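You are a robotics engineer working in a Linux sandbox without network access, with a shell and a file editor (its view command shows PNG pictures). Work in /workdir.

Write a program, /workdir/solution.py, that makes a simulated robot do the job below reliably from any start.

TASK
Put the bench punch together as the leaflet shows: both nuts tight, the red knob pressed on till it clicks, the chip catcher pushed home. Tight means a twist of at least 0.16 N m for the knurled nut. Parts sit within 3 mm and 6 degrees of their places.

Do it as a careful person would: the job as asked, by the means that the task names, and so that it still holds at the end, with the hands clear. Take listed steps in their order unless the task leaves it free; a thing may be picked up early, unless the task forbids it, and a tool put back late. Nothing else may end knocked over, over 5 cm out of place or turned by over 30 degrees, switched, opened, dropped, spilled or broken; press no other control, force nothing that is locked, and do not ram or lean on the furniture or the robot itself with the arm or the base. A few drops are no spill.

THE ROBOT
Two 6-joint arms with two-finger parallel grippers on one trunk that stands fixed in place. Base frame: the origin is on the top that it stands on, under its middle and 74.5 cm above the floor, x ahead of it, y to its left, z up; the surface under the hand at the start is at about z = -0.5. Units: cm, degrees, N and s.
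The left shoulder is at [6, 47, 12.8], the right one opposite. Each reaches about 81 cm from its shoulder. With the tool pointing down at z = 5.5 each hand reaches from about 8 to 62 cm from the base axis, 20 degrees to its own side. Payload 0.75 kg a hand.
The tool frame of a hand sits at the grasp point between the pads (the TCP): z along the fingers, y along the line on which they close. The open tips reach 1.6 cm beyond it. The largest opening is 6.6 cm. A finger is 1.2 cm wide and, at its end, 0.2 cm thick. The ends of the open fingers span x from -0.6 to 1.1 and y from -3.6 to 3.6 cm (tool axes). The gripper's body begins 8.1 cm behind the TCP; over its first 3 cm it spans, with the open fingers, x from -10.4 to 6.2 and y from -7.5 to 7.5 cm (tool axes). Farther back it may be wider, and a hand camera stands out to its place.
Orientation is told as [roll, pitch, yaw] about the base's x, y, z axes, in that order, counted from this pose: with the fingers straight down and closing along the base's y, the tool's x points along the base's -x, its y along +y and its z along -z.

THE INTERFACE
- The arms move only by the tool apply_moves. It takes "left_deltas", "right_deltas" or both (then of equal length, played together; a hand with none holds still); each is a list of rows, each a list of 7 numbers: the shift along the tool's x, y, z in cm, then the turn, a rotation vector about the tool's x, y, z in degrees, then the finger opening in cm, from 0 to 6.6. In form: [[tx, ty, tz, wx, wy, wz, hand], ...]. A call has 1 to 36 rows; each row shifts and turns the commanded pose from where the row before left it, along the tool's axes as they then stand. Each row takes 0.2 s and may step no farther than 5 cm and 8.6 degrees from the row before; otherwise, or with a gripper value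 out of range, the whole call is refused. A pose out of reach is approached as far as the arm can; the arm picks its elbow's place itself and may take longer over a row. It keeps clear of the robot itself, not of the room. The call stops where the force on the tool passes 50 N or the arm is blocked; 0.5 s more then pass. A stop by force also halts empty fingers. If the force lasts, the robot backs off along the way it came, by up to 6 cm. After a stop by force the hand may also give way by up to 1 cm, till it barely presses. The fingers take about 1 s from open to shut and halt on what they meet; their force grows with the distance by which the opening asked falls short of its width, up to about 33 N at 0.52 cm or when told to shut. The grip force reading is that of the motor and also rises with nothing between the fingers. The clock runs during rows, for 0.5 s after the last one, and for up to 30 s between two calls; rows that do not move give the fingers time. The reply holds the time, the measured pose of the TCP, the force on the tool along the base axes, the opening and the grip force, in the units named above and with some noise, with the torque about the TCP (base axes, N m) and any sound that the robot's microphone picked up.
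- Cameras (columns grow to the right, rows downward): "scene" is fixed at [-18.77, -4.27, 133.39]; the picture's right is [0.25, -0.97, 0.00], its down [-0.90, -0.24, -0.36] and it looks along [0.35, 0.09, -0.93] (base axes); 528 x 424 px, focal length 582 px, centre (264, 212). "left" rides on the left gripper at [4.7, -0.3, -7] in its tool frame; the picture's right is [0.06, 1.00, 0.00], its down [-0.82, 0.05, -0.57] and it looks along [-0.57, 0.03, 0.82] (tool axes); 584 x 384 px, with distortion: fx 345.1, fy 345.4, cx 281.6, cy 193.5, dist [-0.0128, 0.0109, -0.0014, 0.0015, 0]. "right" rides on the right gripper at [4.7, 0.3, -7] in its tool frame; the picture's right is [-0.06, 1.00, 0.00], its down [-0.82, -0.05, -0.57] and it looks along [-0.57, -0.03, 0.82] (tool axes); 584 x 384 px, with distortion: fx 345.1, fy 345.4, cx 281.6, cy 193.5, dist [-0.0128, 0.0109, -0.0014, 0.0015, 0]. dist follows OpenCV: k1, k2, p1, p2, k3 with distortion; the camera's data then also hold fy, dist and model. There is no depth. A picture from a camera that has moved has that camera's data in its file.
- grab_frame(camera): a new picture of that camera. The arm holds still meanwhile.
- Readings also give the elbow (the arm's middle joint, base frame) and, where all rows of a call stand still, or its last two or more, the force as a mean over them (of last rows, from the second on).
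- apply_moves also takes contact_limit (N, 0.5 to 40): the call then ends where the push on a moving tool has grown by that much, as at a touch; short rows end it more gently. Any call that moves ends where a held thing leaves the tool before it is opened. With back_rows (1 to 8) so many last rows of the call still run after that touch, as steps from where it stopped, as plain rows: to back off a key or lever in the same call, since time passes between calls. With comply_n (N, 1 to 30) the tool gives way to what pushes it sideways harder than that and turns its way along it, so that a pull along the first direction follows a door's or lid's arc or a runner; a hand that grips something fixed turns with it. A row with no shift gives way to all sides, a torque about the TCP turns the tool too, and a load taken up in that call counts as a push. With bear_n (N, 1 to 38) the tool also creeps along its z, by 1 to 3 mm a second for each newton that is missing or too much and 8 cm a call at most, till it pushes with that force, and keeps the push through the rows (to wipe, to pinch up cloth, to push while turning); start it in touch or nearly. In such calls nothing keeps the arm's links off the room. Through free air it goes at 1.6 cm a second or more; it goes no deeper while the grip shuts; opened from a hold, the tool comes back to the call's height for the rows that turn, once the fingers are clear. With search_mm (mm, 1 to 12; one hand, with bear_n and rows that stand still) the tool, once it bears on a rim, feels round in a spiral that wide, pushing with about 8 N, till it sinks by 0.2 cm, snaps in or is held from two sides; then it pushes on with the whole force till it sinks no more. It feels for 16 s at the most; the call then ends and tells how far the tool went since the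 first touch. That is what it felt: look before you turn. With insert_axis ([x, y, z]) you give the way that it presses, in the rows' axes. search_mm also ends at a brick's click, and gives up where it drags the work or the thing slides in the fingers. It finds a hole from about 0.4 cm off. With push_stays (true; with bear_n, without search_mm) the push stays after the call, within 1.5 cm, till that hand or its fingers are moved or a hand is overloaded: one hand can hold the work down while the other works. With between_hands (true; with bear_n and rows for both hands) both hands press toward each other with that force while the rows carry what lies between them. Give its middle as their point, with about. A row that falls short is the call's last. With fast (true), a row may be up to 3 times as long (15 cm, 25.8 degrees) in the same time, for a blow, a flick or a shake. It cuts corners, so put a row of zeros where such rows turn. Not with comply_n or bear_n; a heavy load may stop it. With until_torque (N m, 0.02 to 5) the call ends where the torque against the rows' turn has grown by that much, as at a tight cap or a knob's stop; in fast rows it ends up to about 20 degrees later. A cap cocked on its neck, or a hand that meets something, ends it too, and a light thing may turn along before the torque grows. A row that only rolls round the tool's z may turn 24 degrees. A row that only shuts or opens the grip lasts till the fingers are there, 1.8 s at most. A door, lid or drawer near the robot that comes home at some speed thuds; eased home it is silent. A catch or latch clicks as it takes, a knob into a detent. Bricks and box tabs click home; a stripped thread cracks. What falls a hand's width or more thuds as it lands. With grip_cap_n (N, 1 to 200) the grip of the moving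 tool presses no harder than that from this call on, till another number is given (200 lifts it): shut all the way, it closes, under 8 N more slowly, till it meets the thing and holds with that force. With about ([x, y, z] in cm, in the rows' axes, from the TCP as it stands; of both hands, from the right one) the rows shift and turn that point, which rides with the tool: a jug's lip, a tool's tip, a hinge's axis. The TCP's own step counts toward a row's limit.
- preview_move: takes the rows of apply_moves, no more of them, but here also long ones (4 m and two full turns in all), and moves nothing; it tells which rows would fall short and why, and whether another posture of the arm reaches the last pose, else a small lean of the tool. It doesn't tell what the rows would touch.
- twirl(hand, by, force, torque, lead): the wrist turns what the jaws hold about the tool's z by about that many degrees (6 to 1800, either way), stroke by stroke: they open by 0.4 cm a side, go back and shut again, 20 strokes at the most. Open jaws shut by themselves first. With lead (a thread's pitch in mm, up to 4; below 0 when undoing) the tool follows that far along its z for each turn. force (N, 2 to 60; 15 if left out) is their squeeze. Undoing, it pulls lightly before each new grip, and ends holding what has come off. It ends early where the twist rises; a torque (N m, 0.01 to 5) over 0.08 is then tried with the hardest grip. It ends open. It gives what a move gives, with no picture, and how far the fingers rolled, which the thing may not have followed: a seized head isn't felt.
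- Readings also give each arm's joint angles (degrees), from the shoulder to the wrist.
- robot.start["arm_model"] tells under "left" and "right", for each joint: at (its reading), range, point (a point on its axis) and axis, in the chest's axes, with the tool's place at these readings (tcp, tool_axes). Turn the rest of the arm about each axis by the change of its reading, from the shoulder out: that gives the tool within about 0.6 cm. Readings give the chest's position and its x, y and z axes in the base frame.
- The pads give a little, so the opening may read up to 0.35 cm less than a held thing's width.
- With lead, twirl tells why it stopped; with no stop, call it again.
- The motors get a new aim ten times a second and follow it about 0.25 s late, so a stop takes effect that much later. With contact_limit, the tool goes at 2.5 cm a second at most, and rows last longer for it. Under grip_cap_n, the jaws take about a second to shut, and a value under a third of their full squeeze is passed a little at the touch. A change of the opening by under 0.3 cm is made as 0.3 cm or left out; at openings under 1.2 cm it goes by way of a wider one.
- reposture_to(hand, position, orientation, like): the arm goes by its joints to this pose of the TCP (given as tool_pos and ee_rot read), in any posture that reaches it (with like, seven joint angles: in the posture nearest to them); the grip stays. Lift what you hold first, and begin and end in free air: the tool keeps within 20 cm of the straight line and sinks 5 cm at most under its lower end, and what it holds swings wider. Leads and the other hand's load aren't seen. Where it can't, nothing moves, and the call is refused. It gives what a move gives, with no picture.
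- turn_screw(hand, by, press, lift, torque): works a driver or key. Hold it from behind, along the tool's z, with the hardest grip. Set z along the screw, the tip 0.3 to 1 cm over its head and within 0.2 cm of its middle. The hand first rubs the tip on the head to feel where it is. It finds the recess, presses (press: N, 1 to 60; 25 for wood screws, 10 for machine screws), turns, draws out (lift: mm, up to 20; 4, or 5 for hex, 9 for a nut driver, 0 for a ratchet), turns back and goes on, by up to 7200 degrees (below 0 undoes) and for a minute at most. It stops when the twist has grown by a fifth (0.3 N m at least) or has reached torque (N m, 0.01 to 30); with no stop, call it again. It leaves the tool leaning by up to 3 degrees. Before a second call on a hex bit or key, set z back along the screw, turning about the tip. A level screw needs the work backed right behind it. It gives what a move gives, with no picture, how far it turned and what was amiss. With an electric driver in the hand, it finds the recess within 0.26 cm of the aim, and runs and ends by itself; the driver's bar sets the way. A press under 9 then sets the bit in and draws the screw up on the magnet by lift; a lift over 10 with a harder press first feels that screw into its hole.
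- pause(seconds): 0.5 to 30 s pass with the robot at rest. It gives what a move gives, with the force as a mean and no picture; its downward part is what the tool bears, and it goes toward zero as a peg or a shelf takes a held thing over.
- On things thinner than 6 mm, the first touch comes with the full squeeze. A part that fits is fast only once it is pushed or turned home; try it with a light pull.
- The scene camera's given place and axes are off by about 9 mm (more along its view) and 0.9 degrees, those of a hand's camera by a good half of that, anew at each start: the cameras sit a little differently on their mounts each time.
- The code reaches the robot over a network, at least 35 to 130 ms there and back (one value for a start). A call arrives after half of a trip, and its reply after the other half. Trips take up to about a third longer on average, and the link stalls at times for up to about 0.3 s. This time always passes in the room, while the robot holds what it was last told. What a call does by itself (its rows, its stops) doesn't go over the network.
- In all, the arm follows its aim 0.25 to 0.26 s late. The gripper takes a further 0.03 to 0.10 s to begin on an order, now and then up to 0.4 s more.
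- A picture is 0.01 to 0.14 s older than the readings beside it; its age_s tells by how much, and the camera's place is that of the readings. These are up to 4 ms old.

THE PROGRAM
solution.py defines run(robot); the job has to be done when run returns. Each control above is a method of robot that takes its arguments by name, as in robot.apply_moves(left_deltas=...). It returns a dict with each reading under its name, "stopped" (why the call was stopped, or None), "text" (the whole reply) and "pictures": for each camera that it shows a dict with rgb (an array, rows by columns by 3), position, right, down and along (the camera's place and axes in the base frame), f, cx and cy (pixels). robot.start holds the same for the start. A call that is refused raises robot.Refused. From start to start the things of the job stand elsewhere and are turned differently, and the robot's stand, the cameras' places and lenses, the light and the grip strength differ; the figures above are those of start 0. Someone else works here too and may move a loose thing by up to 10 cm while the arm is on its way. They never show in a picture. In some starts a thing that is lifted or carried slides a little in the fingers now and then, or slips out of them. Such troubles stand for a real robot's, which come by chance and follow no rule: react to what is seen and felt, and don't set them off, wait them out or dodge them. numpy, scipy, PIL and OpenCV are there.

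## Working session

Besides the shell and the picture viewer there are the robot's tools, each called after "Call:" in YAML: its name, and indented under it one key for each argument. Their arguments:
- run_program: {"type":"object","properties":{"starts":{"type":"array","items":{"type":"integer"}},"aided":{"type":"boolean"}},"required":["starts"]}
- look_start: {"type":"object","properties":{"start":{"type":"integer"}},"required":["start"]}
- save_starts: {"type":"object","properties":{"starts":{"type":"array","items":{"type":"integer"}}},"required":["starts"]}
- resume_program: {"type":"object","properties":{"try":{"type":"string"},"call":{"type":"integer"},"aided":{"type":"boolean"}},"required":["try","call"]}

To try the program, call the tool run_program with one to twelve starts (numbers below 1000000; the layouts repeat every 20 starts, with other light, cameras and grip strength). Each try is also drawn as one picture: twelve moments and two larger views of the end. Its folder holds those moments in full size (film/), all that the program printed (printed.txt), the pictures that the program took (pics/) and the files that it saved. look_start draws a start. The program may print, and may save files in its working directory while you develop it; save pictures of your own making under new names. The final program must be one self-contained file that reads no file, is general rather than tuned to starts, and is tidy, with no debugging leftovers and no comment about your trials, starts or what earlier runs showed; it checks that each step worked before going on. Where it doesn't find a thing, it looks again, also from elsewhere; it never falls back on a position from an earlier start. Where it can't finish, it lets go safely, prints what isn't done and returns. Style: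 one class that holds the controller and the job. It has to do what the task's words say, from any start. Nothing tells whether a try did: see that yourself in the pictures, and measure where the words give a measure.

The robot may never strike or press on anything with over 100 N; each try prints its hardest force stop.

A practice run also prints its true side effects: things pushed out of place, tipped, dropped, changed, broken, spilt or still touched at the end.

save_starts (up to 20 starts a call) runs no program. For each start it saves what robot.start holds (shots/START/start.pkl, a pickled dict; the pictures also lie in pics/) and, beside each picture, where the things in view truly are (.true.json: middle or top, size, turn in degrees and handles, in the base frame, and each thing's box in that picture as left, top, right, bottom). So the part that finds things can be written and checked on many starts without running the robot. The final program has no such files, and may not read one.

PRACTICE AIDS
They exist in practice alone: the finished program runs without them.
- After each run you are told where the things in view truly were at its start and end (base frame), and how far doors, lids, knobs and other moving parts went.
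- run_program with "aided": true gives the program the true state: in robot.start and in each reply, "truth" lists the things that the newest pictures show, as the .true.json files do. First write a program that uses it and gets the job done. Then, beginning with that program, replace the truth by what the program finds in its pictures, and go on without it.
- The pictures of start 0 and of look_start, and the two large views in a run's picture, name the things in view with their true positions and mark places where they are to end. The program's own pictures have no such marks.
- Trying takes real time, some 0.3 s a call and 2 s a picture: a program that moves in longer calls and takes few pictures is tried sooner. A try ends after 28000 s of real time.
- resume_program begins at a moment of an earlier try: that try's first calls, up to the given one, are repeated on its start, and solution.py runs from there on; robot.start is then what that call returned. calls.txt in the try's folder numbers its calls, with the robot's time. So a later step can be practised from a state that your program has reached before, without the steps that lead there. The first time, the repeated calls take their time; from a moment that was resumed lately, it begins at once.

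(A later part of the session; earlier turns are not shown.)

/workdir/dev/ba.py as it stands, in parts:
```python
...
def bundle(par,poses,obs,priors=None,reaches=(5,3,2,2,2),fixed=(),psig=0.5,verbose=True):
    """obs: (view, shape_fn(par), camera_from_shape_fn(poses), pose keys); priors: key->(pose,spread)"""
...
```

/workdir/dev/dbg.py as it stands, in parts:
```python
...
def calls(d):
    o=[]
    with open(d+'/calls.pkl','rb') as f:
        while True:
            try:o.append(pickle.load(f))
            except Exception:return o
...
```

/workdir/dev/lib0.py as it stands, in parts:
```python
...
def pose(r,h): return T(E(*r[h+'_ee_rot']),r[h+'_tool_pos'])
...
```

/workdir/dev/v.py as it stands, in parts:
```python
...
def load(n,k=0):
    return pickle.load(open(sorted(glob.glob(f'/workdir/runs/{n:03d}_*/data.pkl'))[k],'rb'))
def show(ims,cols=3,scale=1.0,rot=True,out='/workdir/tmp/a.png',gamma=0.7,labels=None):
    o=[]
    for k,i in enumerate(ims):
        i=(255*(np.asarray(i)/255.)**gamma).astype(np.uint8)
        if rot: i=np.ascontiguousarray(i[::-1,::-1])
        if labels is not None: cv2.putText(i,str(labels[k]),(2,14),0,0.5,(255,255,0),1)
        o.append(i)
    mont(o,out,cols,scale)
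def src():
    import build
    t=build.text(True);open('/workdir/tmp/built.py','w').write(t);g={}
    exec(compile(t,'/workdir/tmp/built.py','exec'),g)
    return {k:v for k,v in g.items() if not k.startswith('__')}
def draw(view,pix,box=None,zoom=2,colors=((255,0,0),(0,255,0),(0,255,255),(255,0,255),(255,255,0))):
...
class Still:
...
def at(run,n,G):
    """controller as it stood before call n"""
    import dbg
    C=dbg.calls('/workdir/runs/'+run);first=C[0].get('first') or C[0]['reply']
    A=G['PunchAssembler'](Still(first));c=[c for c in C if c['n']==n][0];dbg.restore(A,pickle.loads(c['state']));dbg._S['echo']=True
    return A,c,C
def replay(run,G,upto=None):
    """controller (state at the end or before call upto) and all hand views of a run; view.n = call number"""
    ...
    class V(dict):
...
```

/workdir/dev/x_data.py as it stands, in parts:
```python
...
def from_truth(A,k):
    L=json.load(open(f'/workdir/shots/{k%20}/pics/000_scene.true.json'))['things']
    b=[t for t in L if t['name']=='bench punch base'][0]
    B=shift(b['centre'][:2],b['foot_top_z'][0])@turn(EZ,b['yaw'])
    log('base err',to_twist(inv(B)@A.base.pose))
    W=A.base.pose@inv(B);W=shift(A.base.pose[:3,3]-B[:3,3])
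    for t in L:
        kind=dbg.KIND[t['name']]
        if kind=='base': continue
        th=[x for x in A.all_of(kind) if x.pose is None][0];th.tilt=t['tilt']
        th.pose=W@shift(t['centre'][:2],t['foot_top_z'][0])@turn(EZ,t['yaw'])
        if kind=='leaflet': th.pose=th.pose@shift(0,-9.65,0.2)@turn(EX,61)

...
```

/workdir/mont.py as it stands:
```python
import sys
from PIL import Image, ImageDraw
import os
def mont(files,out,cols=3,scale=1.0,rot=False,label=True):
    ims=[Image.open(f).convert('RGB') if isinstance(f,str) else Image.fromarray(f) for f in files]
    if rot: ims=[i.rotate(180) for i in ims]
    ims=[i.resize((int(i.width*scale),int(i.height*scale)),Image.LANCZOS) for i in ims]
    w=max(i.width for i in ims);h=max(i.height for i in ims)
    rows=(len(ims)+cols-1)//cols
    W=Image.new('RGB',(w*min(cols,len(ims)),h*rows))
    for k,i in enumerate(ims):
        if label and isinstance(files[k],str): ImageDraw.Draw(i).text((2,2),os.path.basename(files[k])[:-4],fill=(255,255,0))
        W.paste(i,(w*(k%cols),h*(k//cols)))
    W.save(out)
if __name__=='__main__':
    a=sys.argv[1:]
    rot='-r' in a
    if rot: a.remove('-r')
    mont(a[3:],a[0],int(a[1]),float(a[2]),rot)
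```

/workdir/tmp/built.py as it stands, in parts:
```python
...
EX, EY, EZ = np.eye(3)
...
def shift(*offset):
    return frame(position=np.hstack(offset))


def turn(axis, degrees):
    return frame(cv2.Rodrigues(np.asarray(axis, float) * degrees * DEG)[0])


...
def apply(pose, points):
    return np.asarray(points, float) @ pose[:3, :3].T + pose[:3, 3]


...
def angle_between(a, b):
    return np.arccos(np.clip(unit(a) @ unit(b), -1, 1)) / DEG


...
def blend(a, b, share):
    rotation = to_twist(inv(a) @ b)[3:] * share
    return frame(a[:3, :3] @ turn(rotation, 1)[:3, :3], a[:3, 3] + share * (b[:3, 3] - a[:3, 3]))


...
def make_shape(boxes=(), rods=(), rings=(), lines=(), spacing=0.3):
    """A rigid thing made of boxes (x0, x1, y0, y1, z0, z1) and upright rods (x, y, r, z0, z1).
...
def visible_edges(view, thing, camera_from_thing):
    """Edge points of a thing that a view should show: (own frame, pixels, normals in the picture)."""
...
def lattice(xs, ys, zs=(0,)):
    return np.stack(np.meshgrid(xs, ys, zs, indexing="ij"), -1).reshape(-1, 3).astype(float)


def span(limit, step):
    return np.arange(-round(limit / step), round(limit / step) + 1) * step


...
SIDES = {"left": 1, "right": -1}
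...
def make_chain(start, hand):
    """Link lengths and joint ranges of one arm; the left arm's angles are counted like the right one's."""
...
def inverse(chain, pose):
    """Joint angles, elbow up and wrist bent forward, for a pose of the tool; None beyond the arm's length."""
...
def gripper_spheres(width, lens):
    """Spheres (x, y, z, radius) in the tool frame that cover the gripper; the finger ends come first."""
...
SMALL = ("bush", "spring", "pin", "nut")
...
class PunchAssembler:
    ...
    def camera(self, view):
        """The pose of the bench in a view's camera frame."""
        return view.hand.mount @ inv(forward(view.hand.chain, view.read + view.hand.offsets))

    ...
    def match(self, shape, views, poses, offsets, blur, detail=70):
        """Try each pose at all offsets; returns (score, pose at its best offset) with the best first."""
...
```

View /workdir/tmp/a.png

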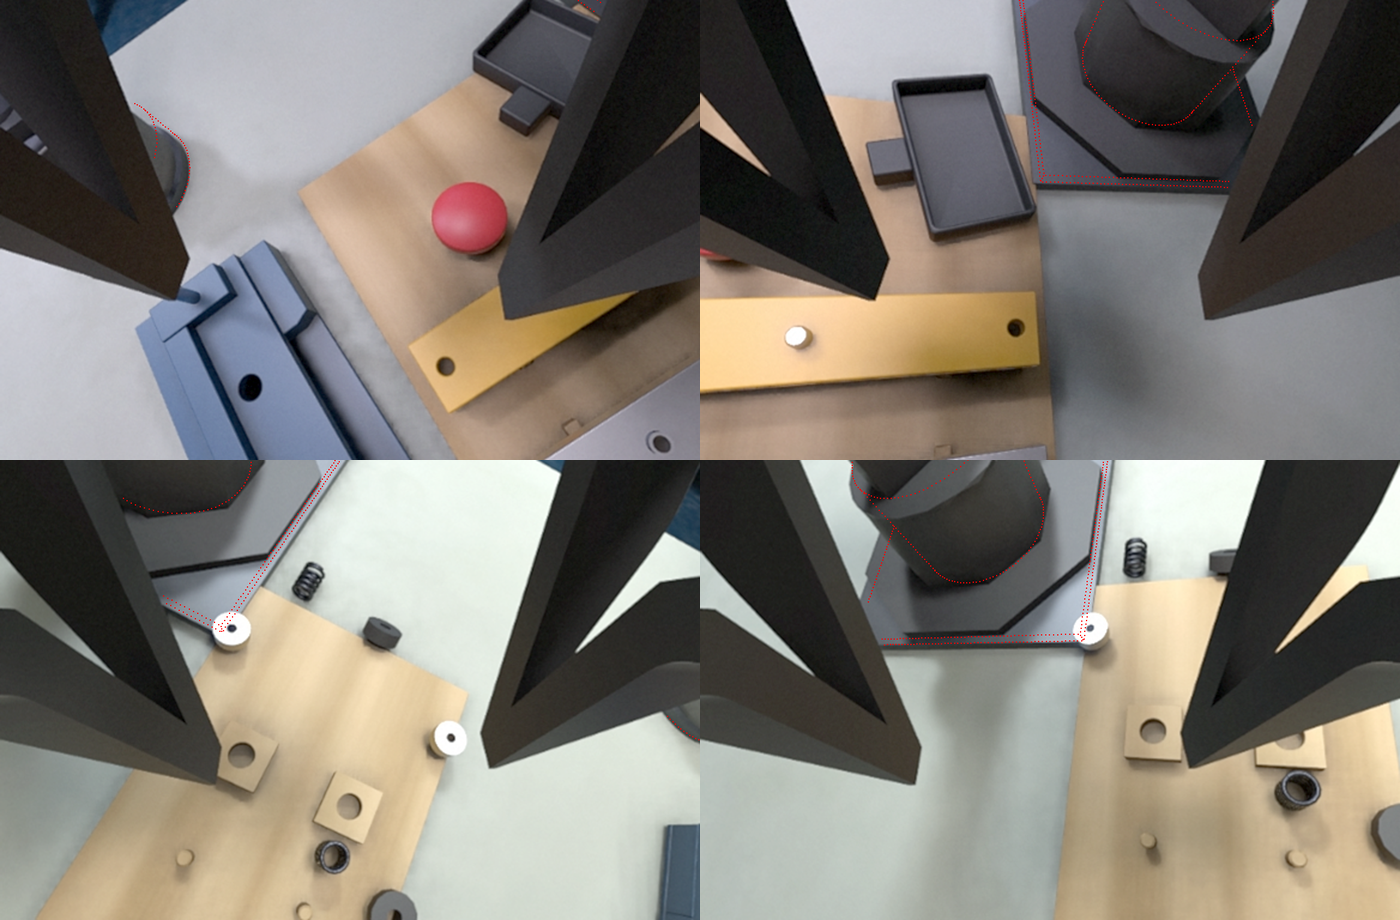

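Call:
run_program:
  starts: [0]
  aided: true

```text
start 0: the program ran to its end; ended at 48 s after 404 calls; force stops 0; side effects: none; picture: runs/012_start0/film.png
truly, at the start (base frame, cm): bench punch base middle [31.2, 5.2, 5.4], turned 178.0 degrees; chip catcher middle [26.9, 46.1, 1.2], turned -37.0 degrees; guide block middle [45.5, 35.6, 2.2], turned -88.0 degrees; press bar middle [37.9, 35.2, 2.3], turned -88.0 degrees; die bush middle [22.0, -19.5, 1.1], turned -13.0 degrees; punch spring middle [41.4, -25.4, 1.5], turned -176.0 degrees; cutter pin middle [24.7, -24.1, 2.6], turned -132.0 degrees; die bush middle [35.0, -19.0, 1.2], turned 79.0 degrees; punch spring middle [43.8, -9.1, 0.7], turned 133.0 degrees; cutter pin middle [40.6, -20.7, 2.6], turned 80.0 degrees; knurled nut middle [22.7, -9.1, 0.2], turned -113.0 degrees; knurled nut middle [32.1, -11.3, 0.6], turned 56.0 degrees; palm knob middle [26.6, 29.7, 1.6], turned 29.0 degrees; punch parts board middle [35.2, -20.6, 1.3], turned -92.0 degrees; punch bar board middle [35.7, 35.1, 0.4], turned -88.0 degrees; punch leaflet middle [62.3, 17.1, 12.7], turned -92.0 degrees
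truly, at the end (base frame, cm): bench punch base middle [31.2, 5.2, 5.4], turned 178.0 degrees; chip catcher middle [26.9, 46.1, 1.2], turned -37.0 degrees; guide block middle [45.5, 35.6, 2.2], turned -88.0 degrees; press bar middle [37.9, 35.2, 2.3], turned -88.0 degrees; die bush middle [22.0, -19.5, 1.1], turned -13.0 degrees; punch spring middle [41.4, -25.4, 1.5], turned -176.0 degrees; cutter pin middle [24.7, -24.1, 2.6], turned -132.0 degrees; die bush middle [35.0, -19.0, 1.2], turned 79.0 degrees; punch spring middle [43.8, -9.1, 0.7], turned 133.0 degrees; cutter pin middle [40.6, -20.7, 2.6], turned 80.0 degrees; knurled nut middle [22.7, -9.1, 0.2], turned -113.0 degrees; knurled nut middle [32.1, -11.3, 0.6], turned 56.0 degrees; palm knob middle [26.6, 29.7, 1.6], turned 29.0 degrees; punch bar board middle [35.7, 35.1, 0.4], turned -88.0 degrees; punch leaflet middle [62.3, 17.1, 12.7], turned -92.0 degrees; punch parts board middle [35.2, -20.6, 1.3], turned -92.0 degrees
[[-175. -104.    2. -175. -105. -175.]
 [ 175.   70.  178.  175.  126.  175.]]
```

```bash
cd /workdir/dev; python3 - <<'E'
from v import *
import re,collections
G=src();globals().update(G)
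D=load(12)
print(D[0][3][:700]);print(D[3][3][:400])
print(collections.Counter(m for d in D for m in re.findall(r'row \d+: ([^;]*);',d[3])[:1]))
E
```

```text
right hand would fall short: row 12, 13, 14, 15, 16, 17, 18, 19, 20, 21, 22, 23, 24, 25, 26, 27, 28, 29, 30 (row 12: the arm would meet the robot's body; short by 0.6 cm and 0.0 degrees; no clear posture reaches the last pose from here)
right hand would fall short: row 35 (row 35: the arm would meet the robot's body; short by 0.7 cm and 0.0 degrees; no clear posture reaches the last pose from here; it does with the tool turned by [11.0, 10.0, 3.0] degrees about the base axes)
Counter({"the arm would meet the robot's body": 351, "the arm can't take that pose from this posture": 1})
```

```bash
cd /workdir/dev; cat > prev.py <<'E'
from v import *
import re,collections
from scipy.optimize import least_squares
G=src();globals().update(G)
D=load(12);st=pickle.load(open('/workdir/shots/0/start.pkl','rb'));CH={h:make_chain(st,h) for h in SIDES}
B=[]
for name,pole,L,t in D:
    m=re.search(r"\(row (\d+): the arm would meet the robot's body; short by ([\d.]+) cm and ([\d.]+)",t)
    if m and int(m[1])>4:
        i=int(m[1])-1;P=blend(L[i],L[i-1],min(float(m[2])/.75,1));B.append((name,pole,P,inverse(CH[name],P)))
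print(len(B))
def fit(pole,model,x0):
    P=np.array([b[2] for b in B if b[1]==pole]);c=np.array([CH[b[0]].shoulder*[1,1,0]*(not pole) for b in B if b[1]==pole]);P=P.copy();P[:,:3,3]-=c
    r=least_squares(lambda x:model(P,x),x0,loss='soft_l1',f_scale=.3);e=model(P,r.x);print(len(P),r.x.round(2),np.percentile(e,[0,5,25,50,75,95,100]));return e,P
def pts(P,L): return np.einsum('nij,kj->nki',P[:,:3,:3],L)+P[:,None,:3,3]
def cyl(W,x,y,z1): return np.hypot(np.hypot(W[...,0]-x,W[...,1]-y),np.maximum(W[...,2]-z1,0))
Z=np.array([1.5,0,-2,-4,-6,-8,-10,-12,-15,-18,-20])
def axis(P,x): return (cyl(pts(P,np.outer(Z,EZ)),*x[:3])-x[3:]).min(1)
S=gripper_spheres(6.6,np.array([4.7,0,-7]))
def sph(P,x): return (cyl(pts(P,S[:,:3]),*x[:3])-S[:,3]-x[3]).min(1)
if __name__=='__main__':
  for pole in (False,True):
    e,P=fit(pole,axis,np.r_[0,0,12 if not pole else 60,[12 if not pole else 9]*len(Z)]);fit(pole,sph,np.r_[0,0,12 if not pole else 60,10])
    im=np.full((500,1200,3),255,np.uint8)
    for j,z in enumerate((0,-5,-10)):
        W=pts(P,np.array([[0,0,z]]))[:,0]
        for w in W: cv2.circle(im,(int(j*400+np.hypot(*w[:2])*15),int(480-w[2]*15)),2,(0,0,0),-1)
        for g in range(0,26,5): cv2.line(im,(j*400+g*15,0),(j*400+g*15,500),(200,200,255));cv2.line(im,(0,480-g*15),(1200,480-g*15),(200,200,255))
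    globals()['im%d'%pole]=im
  show([im0,im1],1,.7,rot=False)
E
python3 prev.py
```

```text
350
259 [-0.23 -0.04  6.53  8.41 12.09 13.   10.73 12.23 17.67 14.13 14.57 15.74 14.76 14.74] [-4.041 -2.187 -1.093  0.021  0.779  2.255  5.171]
259 [ 0.4  -0.1   4.6  10.76] [-2.959 -2.065 -0.668  0.028  0.501  1.717  3.621]
91 [ 0.6   0.08 60.    7.18  8.17  8.03  8.1   8.49  8.68  7.79  5.24  4.47  2.12  4.16] [-4.631 -3.546 -1.639 -0.011  1.272  3.496  6.914]
91 [ 5.33 -3.57 60.   -0.4 ] [-2.517 -1.7   -0.49  -0.055  0.762  3.172  6.977]
```

View /workdir/tmp/a.png

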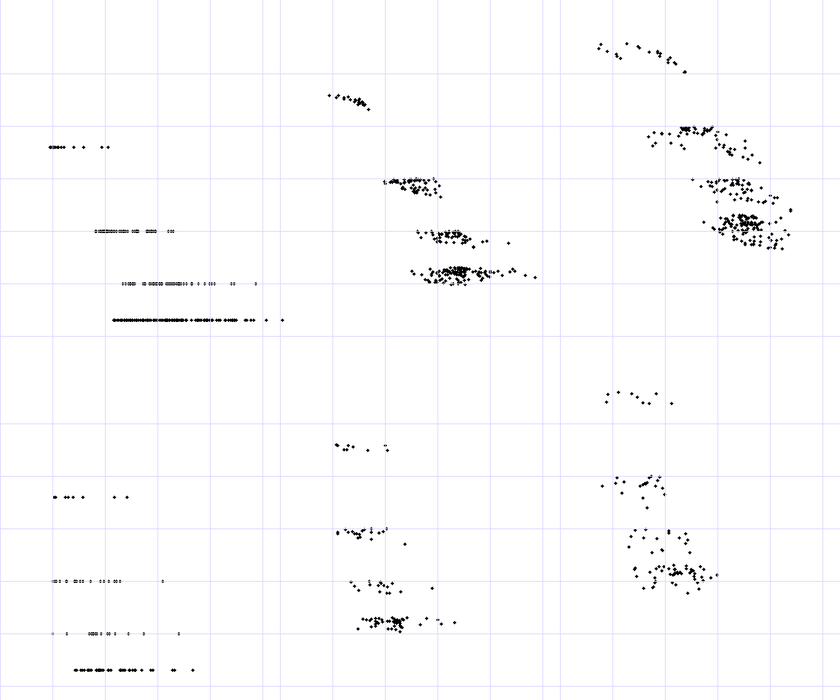

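```bash
cd /workdir/dev; python3 - <<'E'
from prev import *
import prev
def box(W,x): 
    e=np.stack([np.abs(W[...,0])-x[0],np.abs(W[...,1])-x[1],W[...,2]-x[2]],-1);return norm(np.maximum(e,0),axis=-1)+np.minimum(e.max(-1),0)
for w in (3,6.6):
    S=gripper_spheres(w,np.array([4.7,0,-7]))
    m=lambda P,x:(box(pts(P,S[:,:3]),x)-S[:,3]-x[3])
    e,P=fit(False,lambda P,x:m(P,x).min(1),[10,10,8,1])
    def pole(P,x):
        W=pts(P,S[:,:3]);return np.minimum(cyl(W,0,0,x[0])-x[1],cyl(W,0,0,99)-x[2])-S[:,3]
    e2,P2=fit(True,lambda P,x:pole(P,x).min(1),[4,6,3])
j=m(P,[10,10,8,0]).argmin(1);e=m(P,[10,10,8,0]).min(1)
for k in np.unique(j): print(k,S[k].round(1),(j==k).sum(),np.percentile(e[j==k],[0,50,100]).round(1))
E
```

```text
350
259 [15.07 13.71 14.72 -4.65] [-2.933 -1.719 -0.813  0.003  1.176  5.859  6.323]
91 [2.55 6.82 0.38] [-3.66  -2.199 -0.96   0.124  0.365  0.994  2.248]
259 [ 0.72  0.03  4.7  10.46] [-2.931 -1.965 -0.571  0.025  0.513  1.861  3.675]
91 [1.87 5.79 0.67] [-3.952 -1.621 -0.382 -0.021  0.39   1.125  1.956]
0 [-0.  -3.4  1.4  0.1] 28 [-1.5  0.2  8.2]
1 [-0.   3.4  1.4  0.1] 27 [-0.6  0.9  8.2]
2 [ 0.4 -3.4  1.4  0.1] 2 [-0.7 -0.5 -0.4]
3 [0.4 3.4 1.4 0.1] 2 [-0.1  0.   0.2]
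4 [ 0.8 -3.4  1.4  0.1] 24 [-2.3  0.6  8.2]
5 [0.8 3.4 1.4 0.1] 32 [-3.4  0.4  7.8]
6 [-0.1 -3.5  1.   0.2] 2 [0.8 0.9 1. ]
7 [-0.1  3.5  1.   0.2] 2 [0.6 0.9 1.2]
10 [ 0.8 -3.5  1.   0.2] 1 [1.1 1.1 1.1]
12 [-0.2 -3.7  0.6  0.3] 1 [0.9 0.9 0.9]
13 [-0.2  3.7  0.6  0.3] 1 [0.6 0.6 0.6]
16 [ 0.8 -3.7  0.6  0.3] 1 [-2.1 -2.1 -2.1]
18 [-0.3 -3.8 -0.1  0.4] 1 [0.5 0.5 0.5]
22 [ 0.8 -3.8 -0.1  0.4] 1 [-0.3 -0.3 -0.3]
24 [-0.5 -4.1 -1.   0.5] 3 [-1.7 -1.3  0. ]
25 [-0.5  4.1 -1.   0.5] 2 [-1.2 -0.9 -0.5]
28 [ 0.8 -4.1 -1.   0.5] 1 [-0.8 -0.8 -0.8]
29 [ 0.8  4.1 -1.   0.5] 3 [-1.6 -0.9  0.8]
30 [-0.7 -4.4 -2.   0.7] 3 [-1.1  1.1  1.2]
31 [-0.7  4.4 -2.   0.7] 2 [0.7 0.8 0.8]
34 [ 0.9 -4.4 -2.   0.7] 1 [0.6 0.6 0.6]
35 [ 0.9  4.4 -2.   0.7] 2 [-0.7 -0.   0.7]
36 [-0.9 -4.7 -3.2  0.9] 2 [0.8 1.1 1.3]
37 [-0.9  4.7 -3.2  0.9] 2 [1.  1.  1.1]
40 [ 0.9 -4.7 -3.2  0.9] 4 [-1.5 -1.   0.4]
41 [ 0.9  4.7 -3.2  0.9] 4 [-0.3  0.4  1.1]
42 [-1.2 -5.  -4.6  1.1] 15 [-1.1  0.8  2.1]
43 [-1.2  5.  -4.6  1.1] 12 [-1.6  0.4  1.4]
45 [ 0.3  5.  -4.6  1.1] 2 [-1.7 -1.7 -1.6]
46 [ 1.8 -5.  -4.6  1.1] 9 [-0.5  0.7  1.2]
47 [ 1.8  5.  -4.6  1.1] 10 [-1.6  0.4  0.8]
48 [-1.2 -5.  -6.5  1.1] 2 [-0.6  0.3  1.2]
49 [-1.2  5.  -6.5  1.1] 3 [0.3 0.5 1. ]
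51 [ 0.3  5.  -6.5  1.1] 1 [-1.3 -1.3 -1.3]
52 [ 1.8 -5.  -6.5  1.1] 3 [-1.6  0.1  1.2]
53 [ 1.8  5.  -6.5  1.1] 4 [-0.1  0.6  0.6]
54 [-1.  -6.4 -9.3  1.4] 8 [-2.1 -0.2  1. ]
62 [-1.   6.4 -9.3  1.4] 2 [-0.8  0.7  2.2]
63 [ 1.  -6.4 -9.3  1.4] 8 [-1.9 -0.1  0.7]
71 [ 1.   6.4 -9.3  1.4] 7 [-1.6  0.1  0.5]
72 [ 5.2  0.  -7.7  1.3] 7 [-2.2 -0.   0.9]
75 [ -9.7  -1.5 -12.6   2.2] 6 [-2.6 -0.2  1.2]
76 [ -9.7   1.5 -12.6   2.2] 5 [-1.5 -0.2  1.6]
77 [ -7.3  -1.5 -13.6   2.2] 1 [-0.6 -0.6 -0.6]
```

```bash
cd /workdir/dev; cat ba.py | head -45; cat >> v.py <<'E'
def closeups(run):
    """[(kind, seed point, [call numbers of views])] and the survey's call numbers"""
    import dbg
    C=dbg.calls('/workdir/runs/'+run);g=[c['n'] for c in C if c['name']=='grab_frame' and c['kw']['camera']!='scene']
    sc=[c['n'] for c in C if c['name']=='grab_frame' and c['kw']['camera']=='scene'][-1];out=[]
    for l in open(f'/workdir/runs/{run}/log.txt'):
        w=l.replace('[','').replace(']','').split()
        if len(w)>6 and w[3]=='VIEW' and int(w[5]): out.append((w[4],np.array(w[6:9],float),[n for n in g if n<=int(w[0])][-int(w[5]):]))
    return out,[n for n in g if n<sc],sc
def crop(A,G,v,p,pix=(),size=5.5,out=200):
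    q=G['apply'](A.camera(v),p);c=G['project'](v,q);w=int(size*345/q[2]);return cv2.resize(draw(v,pix,(c[0]-w/2,c[1]-w/2,w,w),out/w),(out,out),interpolation=cv2.INTER_NEAREST)
E
python3 - <<'E'
from v import *
G=src();globals().update(G);ims=[]
for k in (20,21,22,25,29):
    run='011_start%d'%k;A,V,C=replay(run,G)
    for kind,p,ns in closeups(run)[0]:
        if kind in SMALL+('knob',): ims.append(crop(A,G,V[ns[0]],p+EZ*(kind=='pin'),size=5.5 if kind in('pin','knob') else 4.4,out=160))
show(ims,9,1)
E
```

```text
from v import *
globals().update(src())
import scipy.sparse as sp
def raw_outline(shape,eye):
    g=outline.__globals__;hb=g['hidden_by'];g['hidden_by']=lambda s,p,e,m:np.zeros(len(p),bool)
    try: return outline(shape,eye)
    finally: g['hidden_by']=hb
def bundle(par,poses,obs,priors=None,reaches=(5,3,2,2,2),fixed=(),psig=0.5,verbose=True):
    """obs: (view, shape_fn(par), camera_from_shape_fn(poses), pose keys); priors: key->(pose,spread)"""
    names=[k for k in par if k not in fixed];keys=list(poses);p0=dict(par);N=len(names)+6*len(keys)
    for reach in reaches:
        cache={};rows=[]
        for V,fn,cf,ks in obs:
            if fn not in cache: cache[fn]=[fn(**par)]+[fn(**{**par,k:par[k]+1e-6}) for k in names]
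            S=cache[fn];C=cf(poses);eye=inv(C)[:3,3]
            pts,tan=raw_outline(S[0],eye);loc=apply(C,pts)
            m=~hidden_by(S[0],pts,eye,-.015)&in_sight(V,loc)
            if not m.any(): continue
            px=project(V,loc[m]);n=unit(project(V,loc[m]+.01*tan[m]@C[:3,:3].T)-px)[:,::-1]*[-1,1]
            gap,w=nearest_edges(V,px,n,reach);J=np.zeros((len(px),N))
            for i,s in enumerate(S[1:]):
                q=raw_outline(s,eye)[0]
                if len(q)==len(pts): J[:,i]=((project(V,apply(C,q[m]))-px)*n).sum(1)/1e-6
            for k in ks:
                for a in range(6):
                    C2=cf({**poses,k:poses[k]@from_twist(np.eye(6)[a]*1e-5)})
                    J[:,len(names)+6*keys.index(k)+a]=((project(V,apply(C2,pts[m]))-px)*n).sum(1)/1e-5
            rows.append((sp.csr_matrix(J),gap,w))
        J=sp.vstack([r[0] for r in rows]).tocsr();gap=np.hstack([r[1] for r in rows]);w=np.hstack([r[2] for r in rows])
        st=np.r_[np.ones(len(names))/psig**2,np.ones(6*len(keys))*1e-2];off=np.r_[[par[k]-p0[k] for k in names],np.zeros(6*len(keys))]
        for k,(P,s) in (priors or {}).items():
            i=len(names)+6*keys.index(k);st[i:i+6]=1/np.array(s,float)**2;off[i:i+6]=to_twist(inv(P)@poses[k])
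        x=np.zeros(N)
        for sc in np.maximum(np.array([1,.5,.3,.2,.2])*reach,.5):
            t=w/(1+((gap-J@x)/sc)**2)**2/max(1,reach/3)**2
            H=(J.T@J.multiply(t[:,None])).toarray()+np.diag(st);x=np.linalg.solve(H,J.T@(t*gap)-st*off)
        par={**par,**{k:par[k]+x[i] for i,k in enumerate(names)}}
        poses={k:poses[k]@from_twist(x[len(names)+6*i:][:6]) for i,k in enumerate(keys)}
    e=(gap-J@x)[w>.5]
    if verbose: print('mad',np.median(np.abs(e)).round(3),'in',(np.abs(e)<1).mean().round(2),', '.join(f'{k}={v:.3f}' for k,v in par.items()))
    return par,poses
```

View /workdir/tmp/a.png

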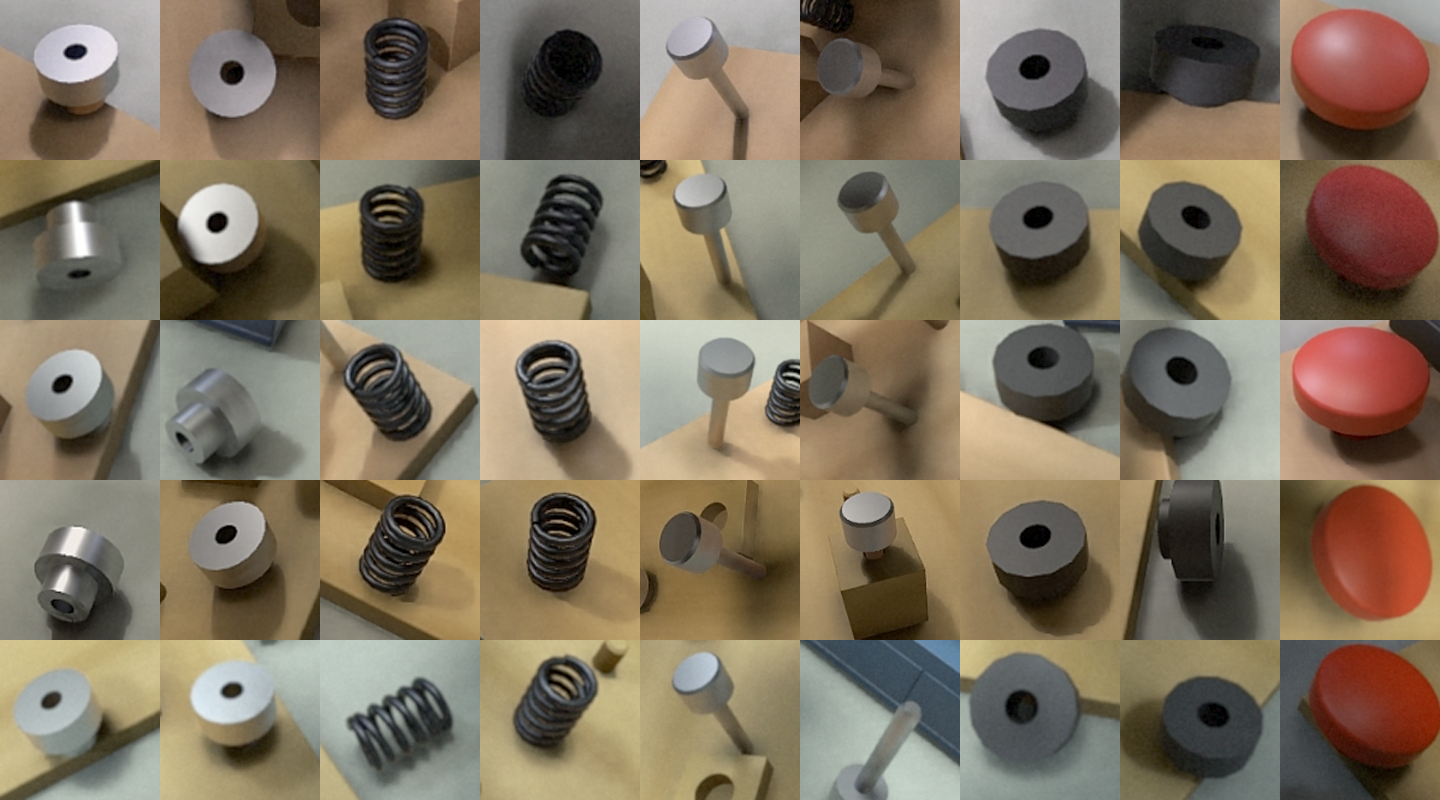

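```bash
cd /workdir/dev
cat > meas2.py <<'E'
from ba import *
import json,dbg
FN={
'bush':(lambda r0,r1,z1,z2,rh:make_shape(rods=[(0,0,r0,0,z1+.01),(0,0,r1,z1,z2)],rings=[(0,0,rh,0),(0,0,rh,z2)],spacing=.13),dict(r0=.68,r1=1.09,z1=.8,z2=1.7,rh=.31)),
'pin':(lambda r0,r1,z1,z2,r2,z3:make_shape(rods=[(0,0,r0,0,z1+.01),(0,0,r1,z1,z2)],rings=[(0,0,r2,z3)],spacing=.13),dict(r0=.297,r1=.845,z1=3.6,z2=4.6,r2=.74,z3=4.7)),
'nut':(lambda r0,r1,z1,z2,rh:make_shape(rods=[(0,0,r0,0,z1+.01),(0,0,r1,z1,z2)],rings=[(0,0,rh,0),(0,0,rh,z2)],spacing=.13),dict(r0=.8,r1=1.32,z1=.4,z2=1.4,rh=.41)),
'knob':(lambda r0,r1,z1,z2:make_shape(rods=[(0,0,r0,0,z1+.01),(0,0,r1,z1,z2)],spacing=.15),dict(r0=1.15,r1=2.18,z1=1.4,z2=2.2))}
def truth_at(k,kind,p):
    L=[t for t in json.load(open(f'/workdir/shots/{k%20}/pics/000_scene.true.json'))['things'] if dbg.KIND[t['name']]==kind]
    return min(L,key=lambda t:norm(np.array(t['centre'][:2])-p[:2]))
if __name__=='__main__':
  G=globals();items={k:[] for k in FN}
  for k in (20,21,22,24,25,29):
    run='011_start%d'%k;A,V,C=replay(run,G)
    for t in A.things: t.pose=None
    for kind,p,ns in closeups(run)[0]:
        if kind not in FN: continue
        t=truth_at(k,kind,p);th=Record(shape=FN[kind][0](**FN[kind][1]));H=th.shape.points[:,2].max();vs=[V[n] for n in ns]
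        tb=truth_at(k,'base',p)['foot_top_z'][0]
        poses=[shift(p[:2],t['centre'][2]-tb+A.table)@turn(EZ,a)@turn(EY,t['tilt'])@shift(0,0,-H/2) for a in (range(0,360,15) if t['tilt']%180>3 else [0])]
        r=A.match(th.shape,vs,poses,lattice(span(.9,.1),span(.9,.1),span(.2,.1)),2.5)
        f=max((A.fit(th,vs,q,[.3]*3+[8,8,.01],(5,3,2,2)) for _,q in r[:3]),key=lambda f:f.count*f.share)
        print(k,kind,t['tilt'],t['size'],'%.2f'%f.share,'tilt %.0f'%angle_between(f.pose[:3,2],EZ),'low %.2f'%(apply(f.pose,th.shape.points)[:,2].min()-A.table))
        items[kind].append((f,vs,A))
  ims=[]
  for kind,L in items.items():
    fn,par=FN[kind];poses={i:f.pose for i,(f,_,_) in enumerate(L) if f.share>.55}
    obs=[(v,fn,(lambda P,i=i,c=L[i][2].camera(v):c@P[i]),[i]) for i in poses for v in L[i][1]]
    par,poses=bundle(par,poses,obs,{i:(P,[1,1,1,9,9,.01]) for i,P in poses.items()},reaches=(4,3,2,2))
E
python3 meas2.py | awk '$3!=0 || NR<9 || /mad/'
```

```text
20 bush 0 [2.2, 2.2, 1.7] 0.94 tilt 1 low 0.82
20 bush 4 [2.2, 2.2, 1.7] 0.98 tilt 4 low 0.90
20 pin 0 [1.7, 1.7, 4.7] 0.89 tilt 1 low 0.82
20 pin 0 [1.7, 1.7, 4.7] 0.83 tilt 1 low 0.89
20 nut 0 [2.7, 2.7, 1.4] 0.80 tilt 0 low -0.02
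20 nut 50 [2.7, 2.7, 1.4] 0.83 tilt 49 low -0.01
20 knob 0 [4.4, 4.4, 2.7] 0.80 tilt 1 low 0.80
21 bush 90 [2.2, 2.2, 1.7] 0.78 tilt 90 low -0.10
22 bush 180 [2.2, 2.2, 1.7] 0.29 tilt 177 low -0.18
22 nut 58 [2.7, 2.7, 1.4] 0.31 tilt 52 low -0.06
22 nut 42 [2.7, 2.7, 1.4] 0.87 tilt 44 low 0.08
24 nut 49 [2.7, 2.7, 1.4] 0.70 tilt 49 low 0.05
25 bush 180 [2.2, 2.2, 1.7] 0.33 tilt 178 low -0.27
25 nut 90 [2.7, 2.7, 1.4] 0.85 tilt 90 low -0.09
29 pin 81 [1.7, 1.7, 4.7] 0.30 tilt 85 low -0.14
29 nut 44 [2.7, 2.7, 1.4] 0.79 tilt 37 low 0.04
mad 0.173 in 0.95 r0=0.669, r1=1.096, z1=0.800, z2=1.705, rh=0.316
mad 0.225 in 0.95 r0=0.297, r1=0.850, z1=3.490, z2=4.497, r2=0.747, z3=4.600
mad 0.254 in 0.94 r0=0.809, r1=1.338, z1=0.398, z2=1.403, rh=0.433
mad 0.311 in 0.91 r0=1.111, r1=2.172, z1=1.313, z2=2.176
```

```bash
cd /workdir/dev; python3 - <<'E'
from meas2 import *
G=globals();ims=[]
for k,kk,tl in ((22,'bush',180),(25,'bush',180),(22,'nut',58),(29,'pin',81)):
    run='011_start%d'%k;A,V,C=replay(run,G)
    for t in A.things: t.pose=None
    for kind,p,ns in closeups(run)[0]:
        t=truth_at(k,kind,p)
        if kind!=kk or t['tilt']!=tl: continue
        th=Record(shape=FN[kind][0](**FN[kind][1]));H=th.shape.points[:,2].max();vs=[V[n] for n in ns]
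        tb=truth_at(k,'base',p)['foot_top_z'][0]
        poses=[shift(p[:2],t['centre'][2]-tb+A.table)@turn(EZ,a)@turn(EY,t['tilt'])@shift(0,0,-H/2) for a in (range(0,360,15) if t['tilt']%180>3 else [0])]
        r=A.match(th.shape,vs,poses,lattice(span(.9,.1),span(.9,.1),span(.2,.1)),2.5)
        f=max((A.fit(th,vs,q,[.3]*3+[8,8,.01],(5,3,2,2)) for _,q in r[:3]),key=lambda f:f.count*f.share)
        print(t['centre'],t['foot_top_z'],tb,A.table,p,apply(f.pose,[0,0,H/2]))
        for v in vs:
            ims.append(crop(A,G,v,p,[visible_edges(v,th,A.camera(v)@f.pose)[1]],size=7,out=280))
        v=vs[0];v.rgb=np.uint8(np.dstack([norm(np.float32(v.fields[0]),axis=2)*2.5]*3));ims.append(crop(A,G,v,p,size=7,out=280))
show(ims,6,.85)
E
```

```text
[36.7, -10.5, 0.7] [-0.2, 1.5] -0.2 -0.2028162936083483 [ 36.68 -10.41   0.6 ] [ 37.194 -11.308   0.529]
[10.4, -20.1, 0.6] [-0.2, 1.5] -0.2 -0.3256741850790329 [ 10.82 -20.12   0.47] [ 11.765 -20.108   0.289]
[26.9, -12.9, 1.1] [-0.4, 2.7] -0.2 -0.2028162936083483 [ 26.88 -12.81   0.4 ] [ 26.822 -12.111   0.959]
[38.6, -8.5, -0.3] [-1.8, 1.2] -0.9 -1.085553760996966 [38.39 -8.92 -0.49] [39.316 -9.794 -0.479]
```

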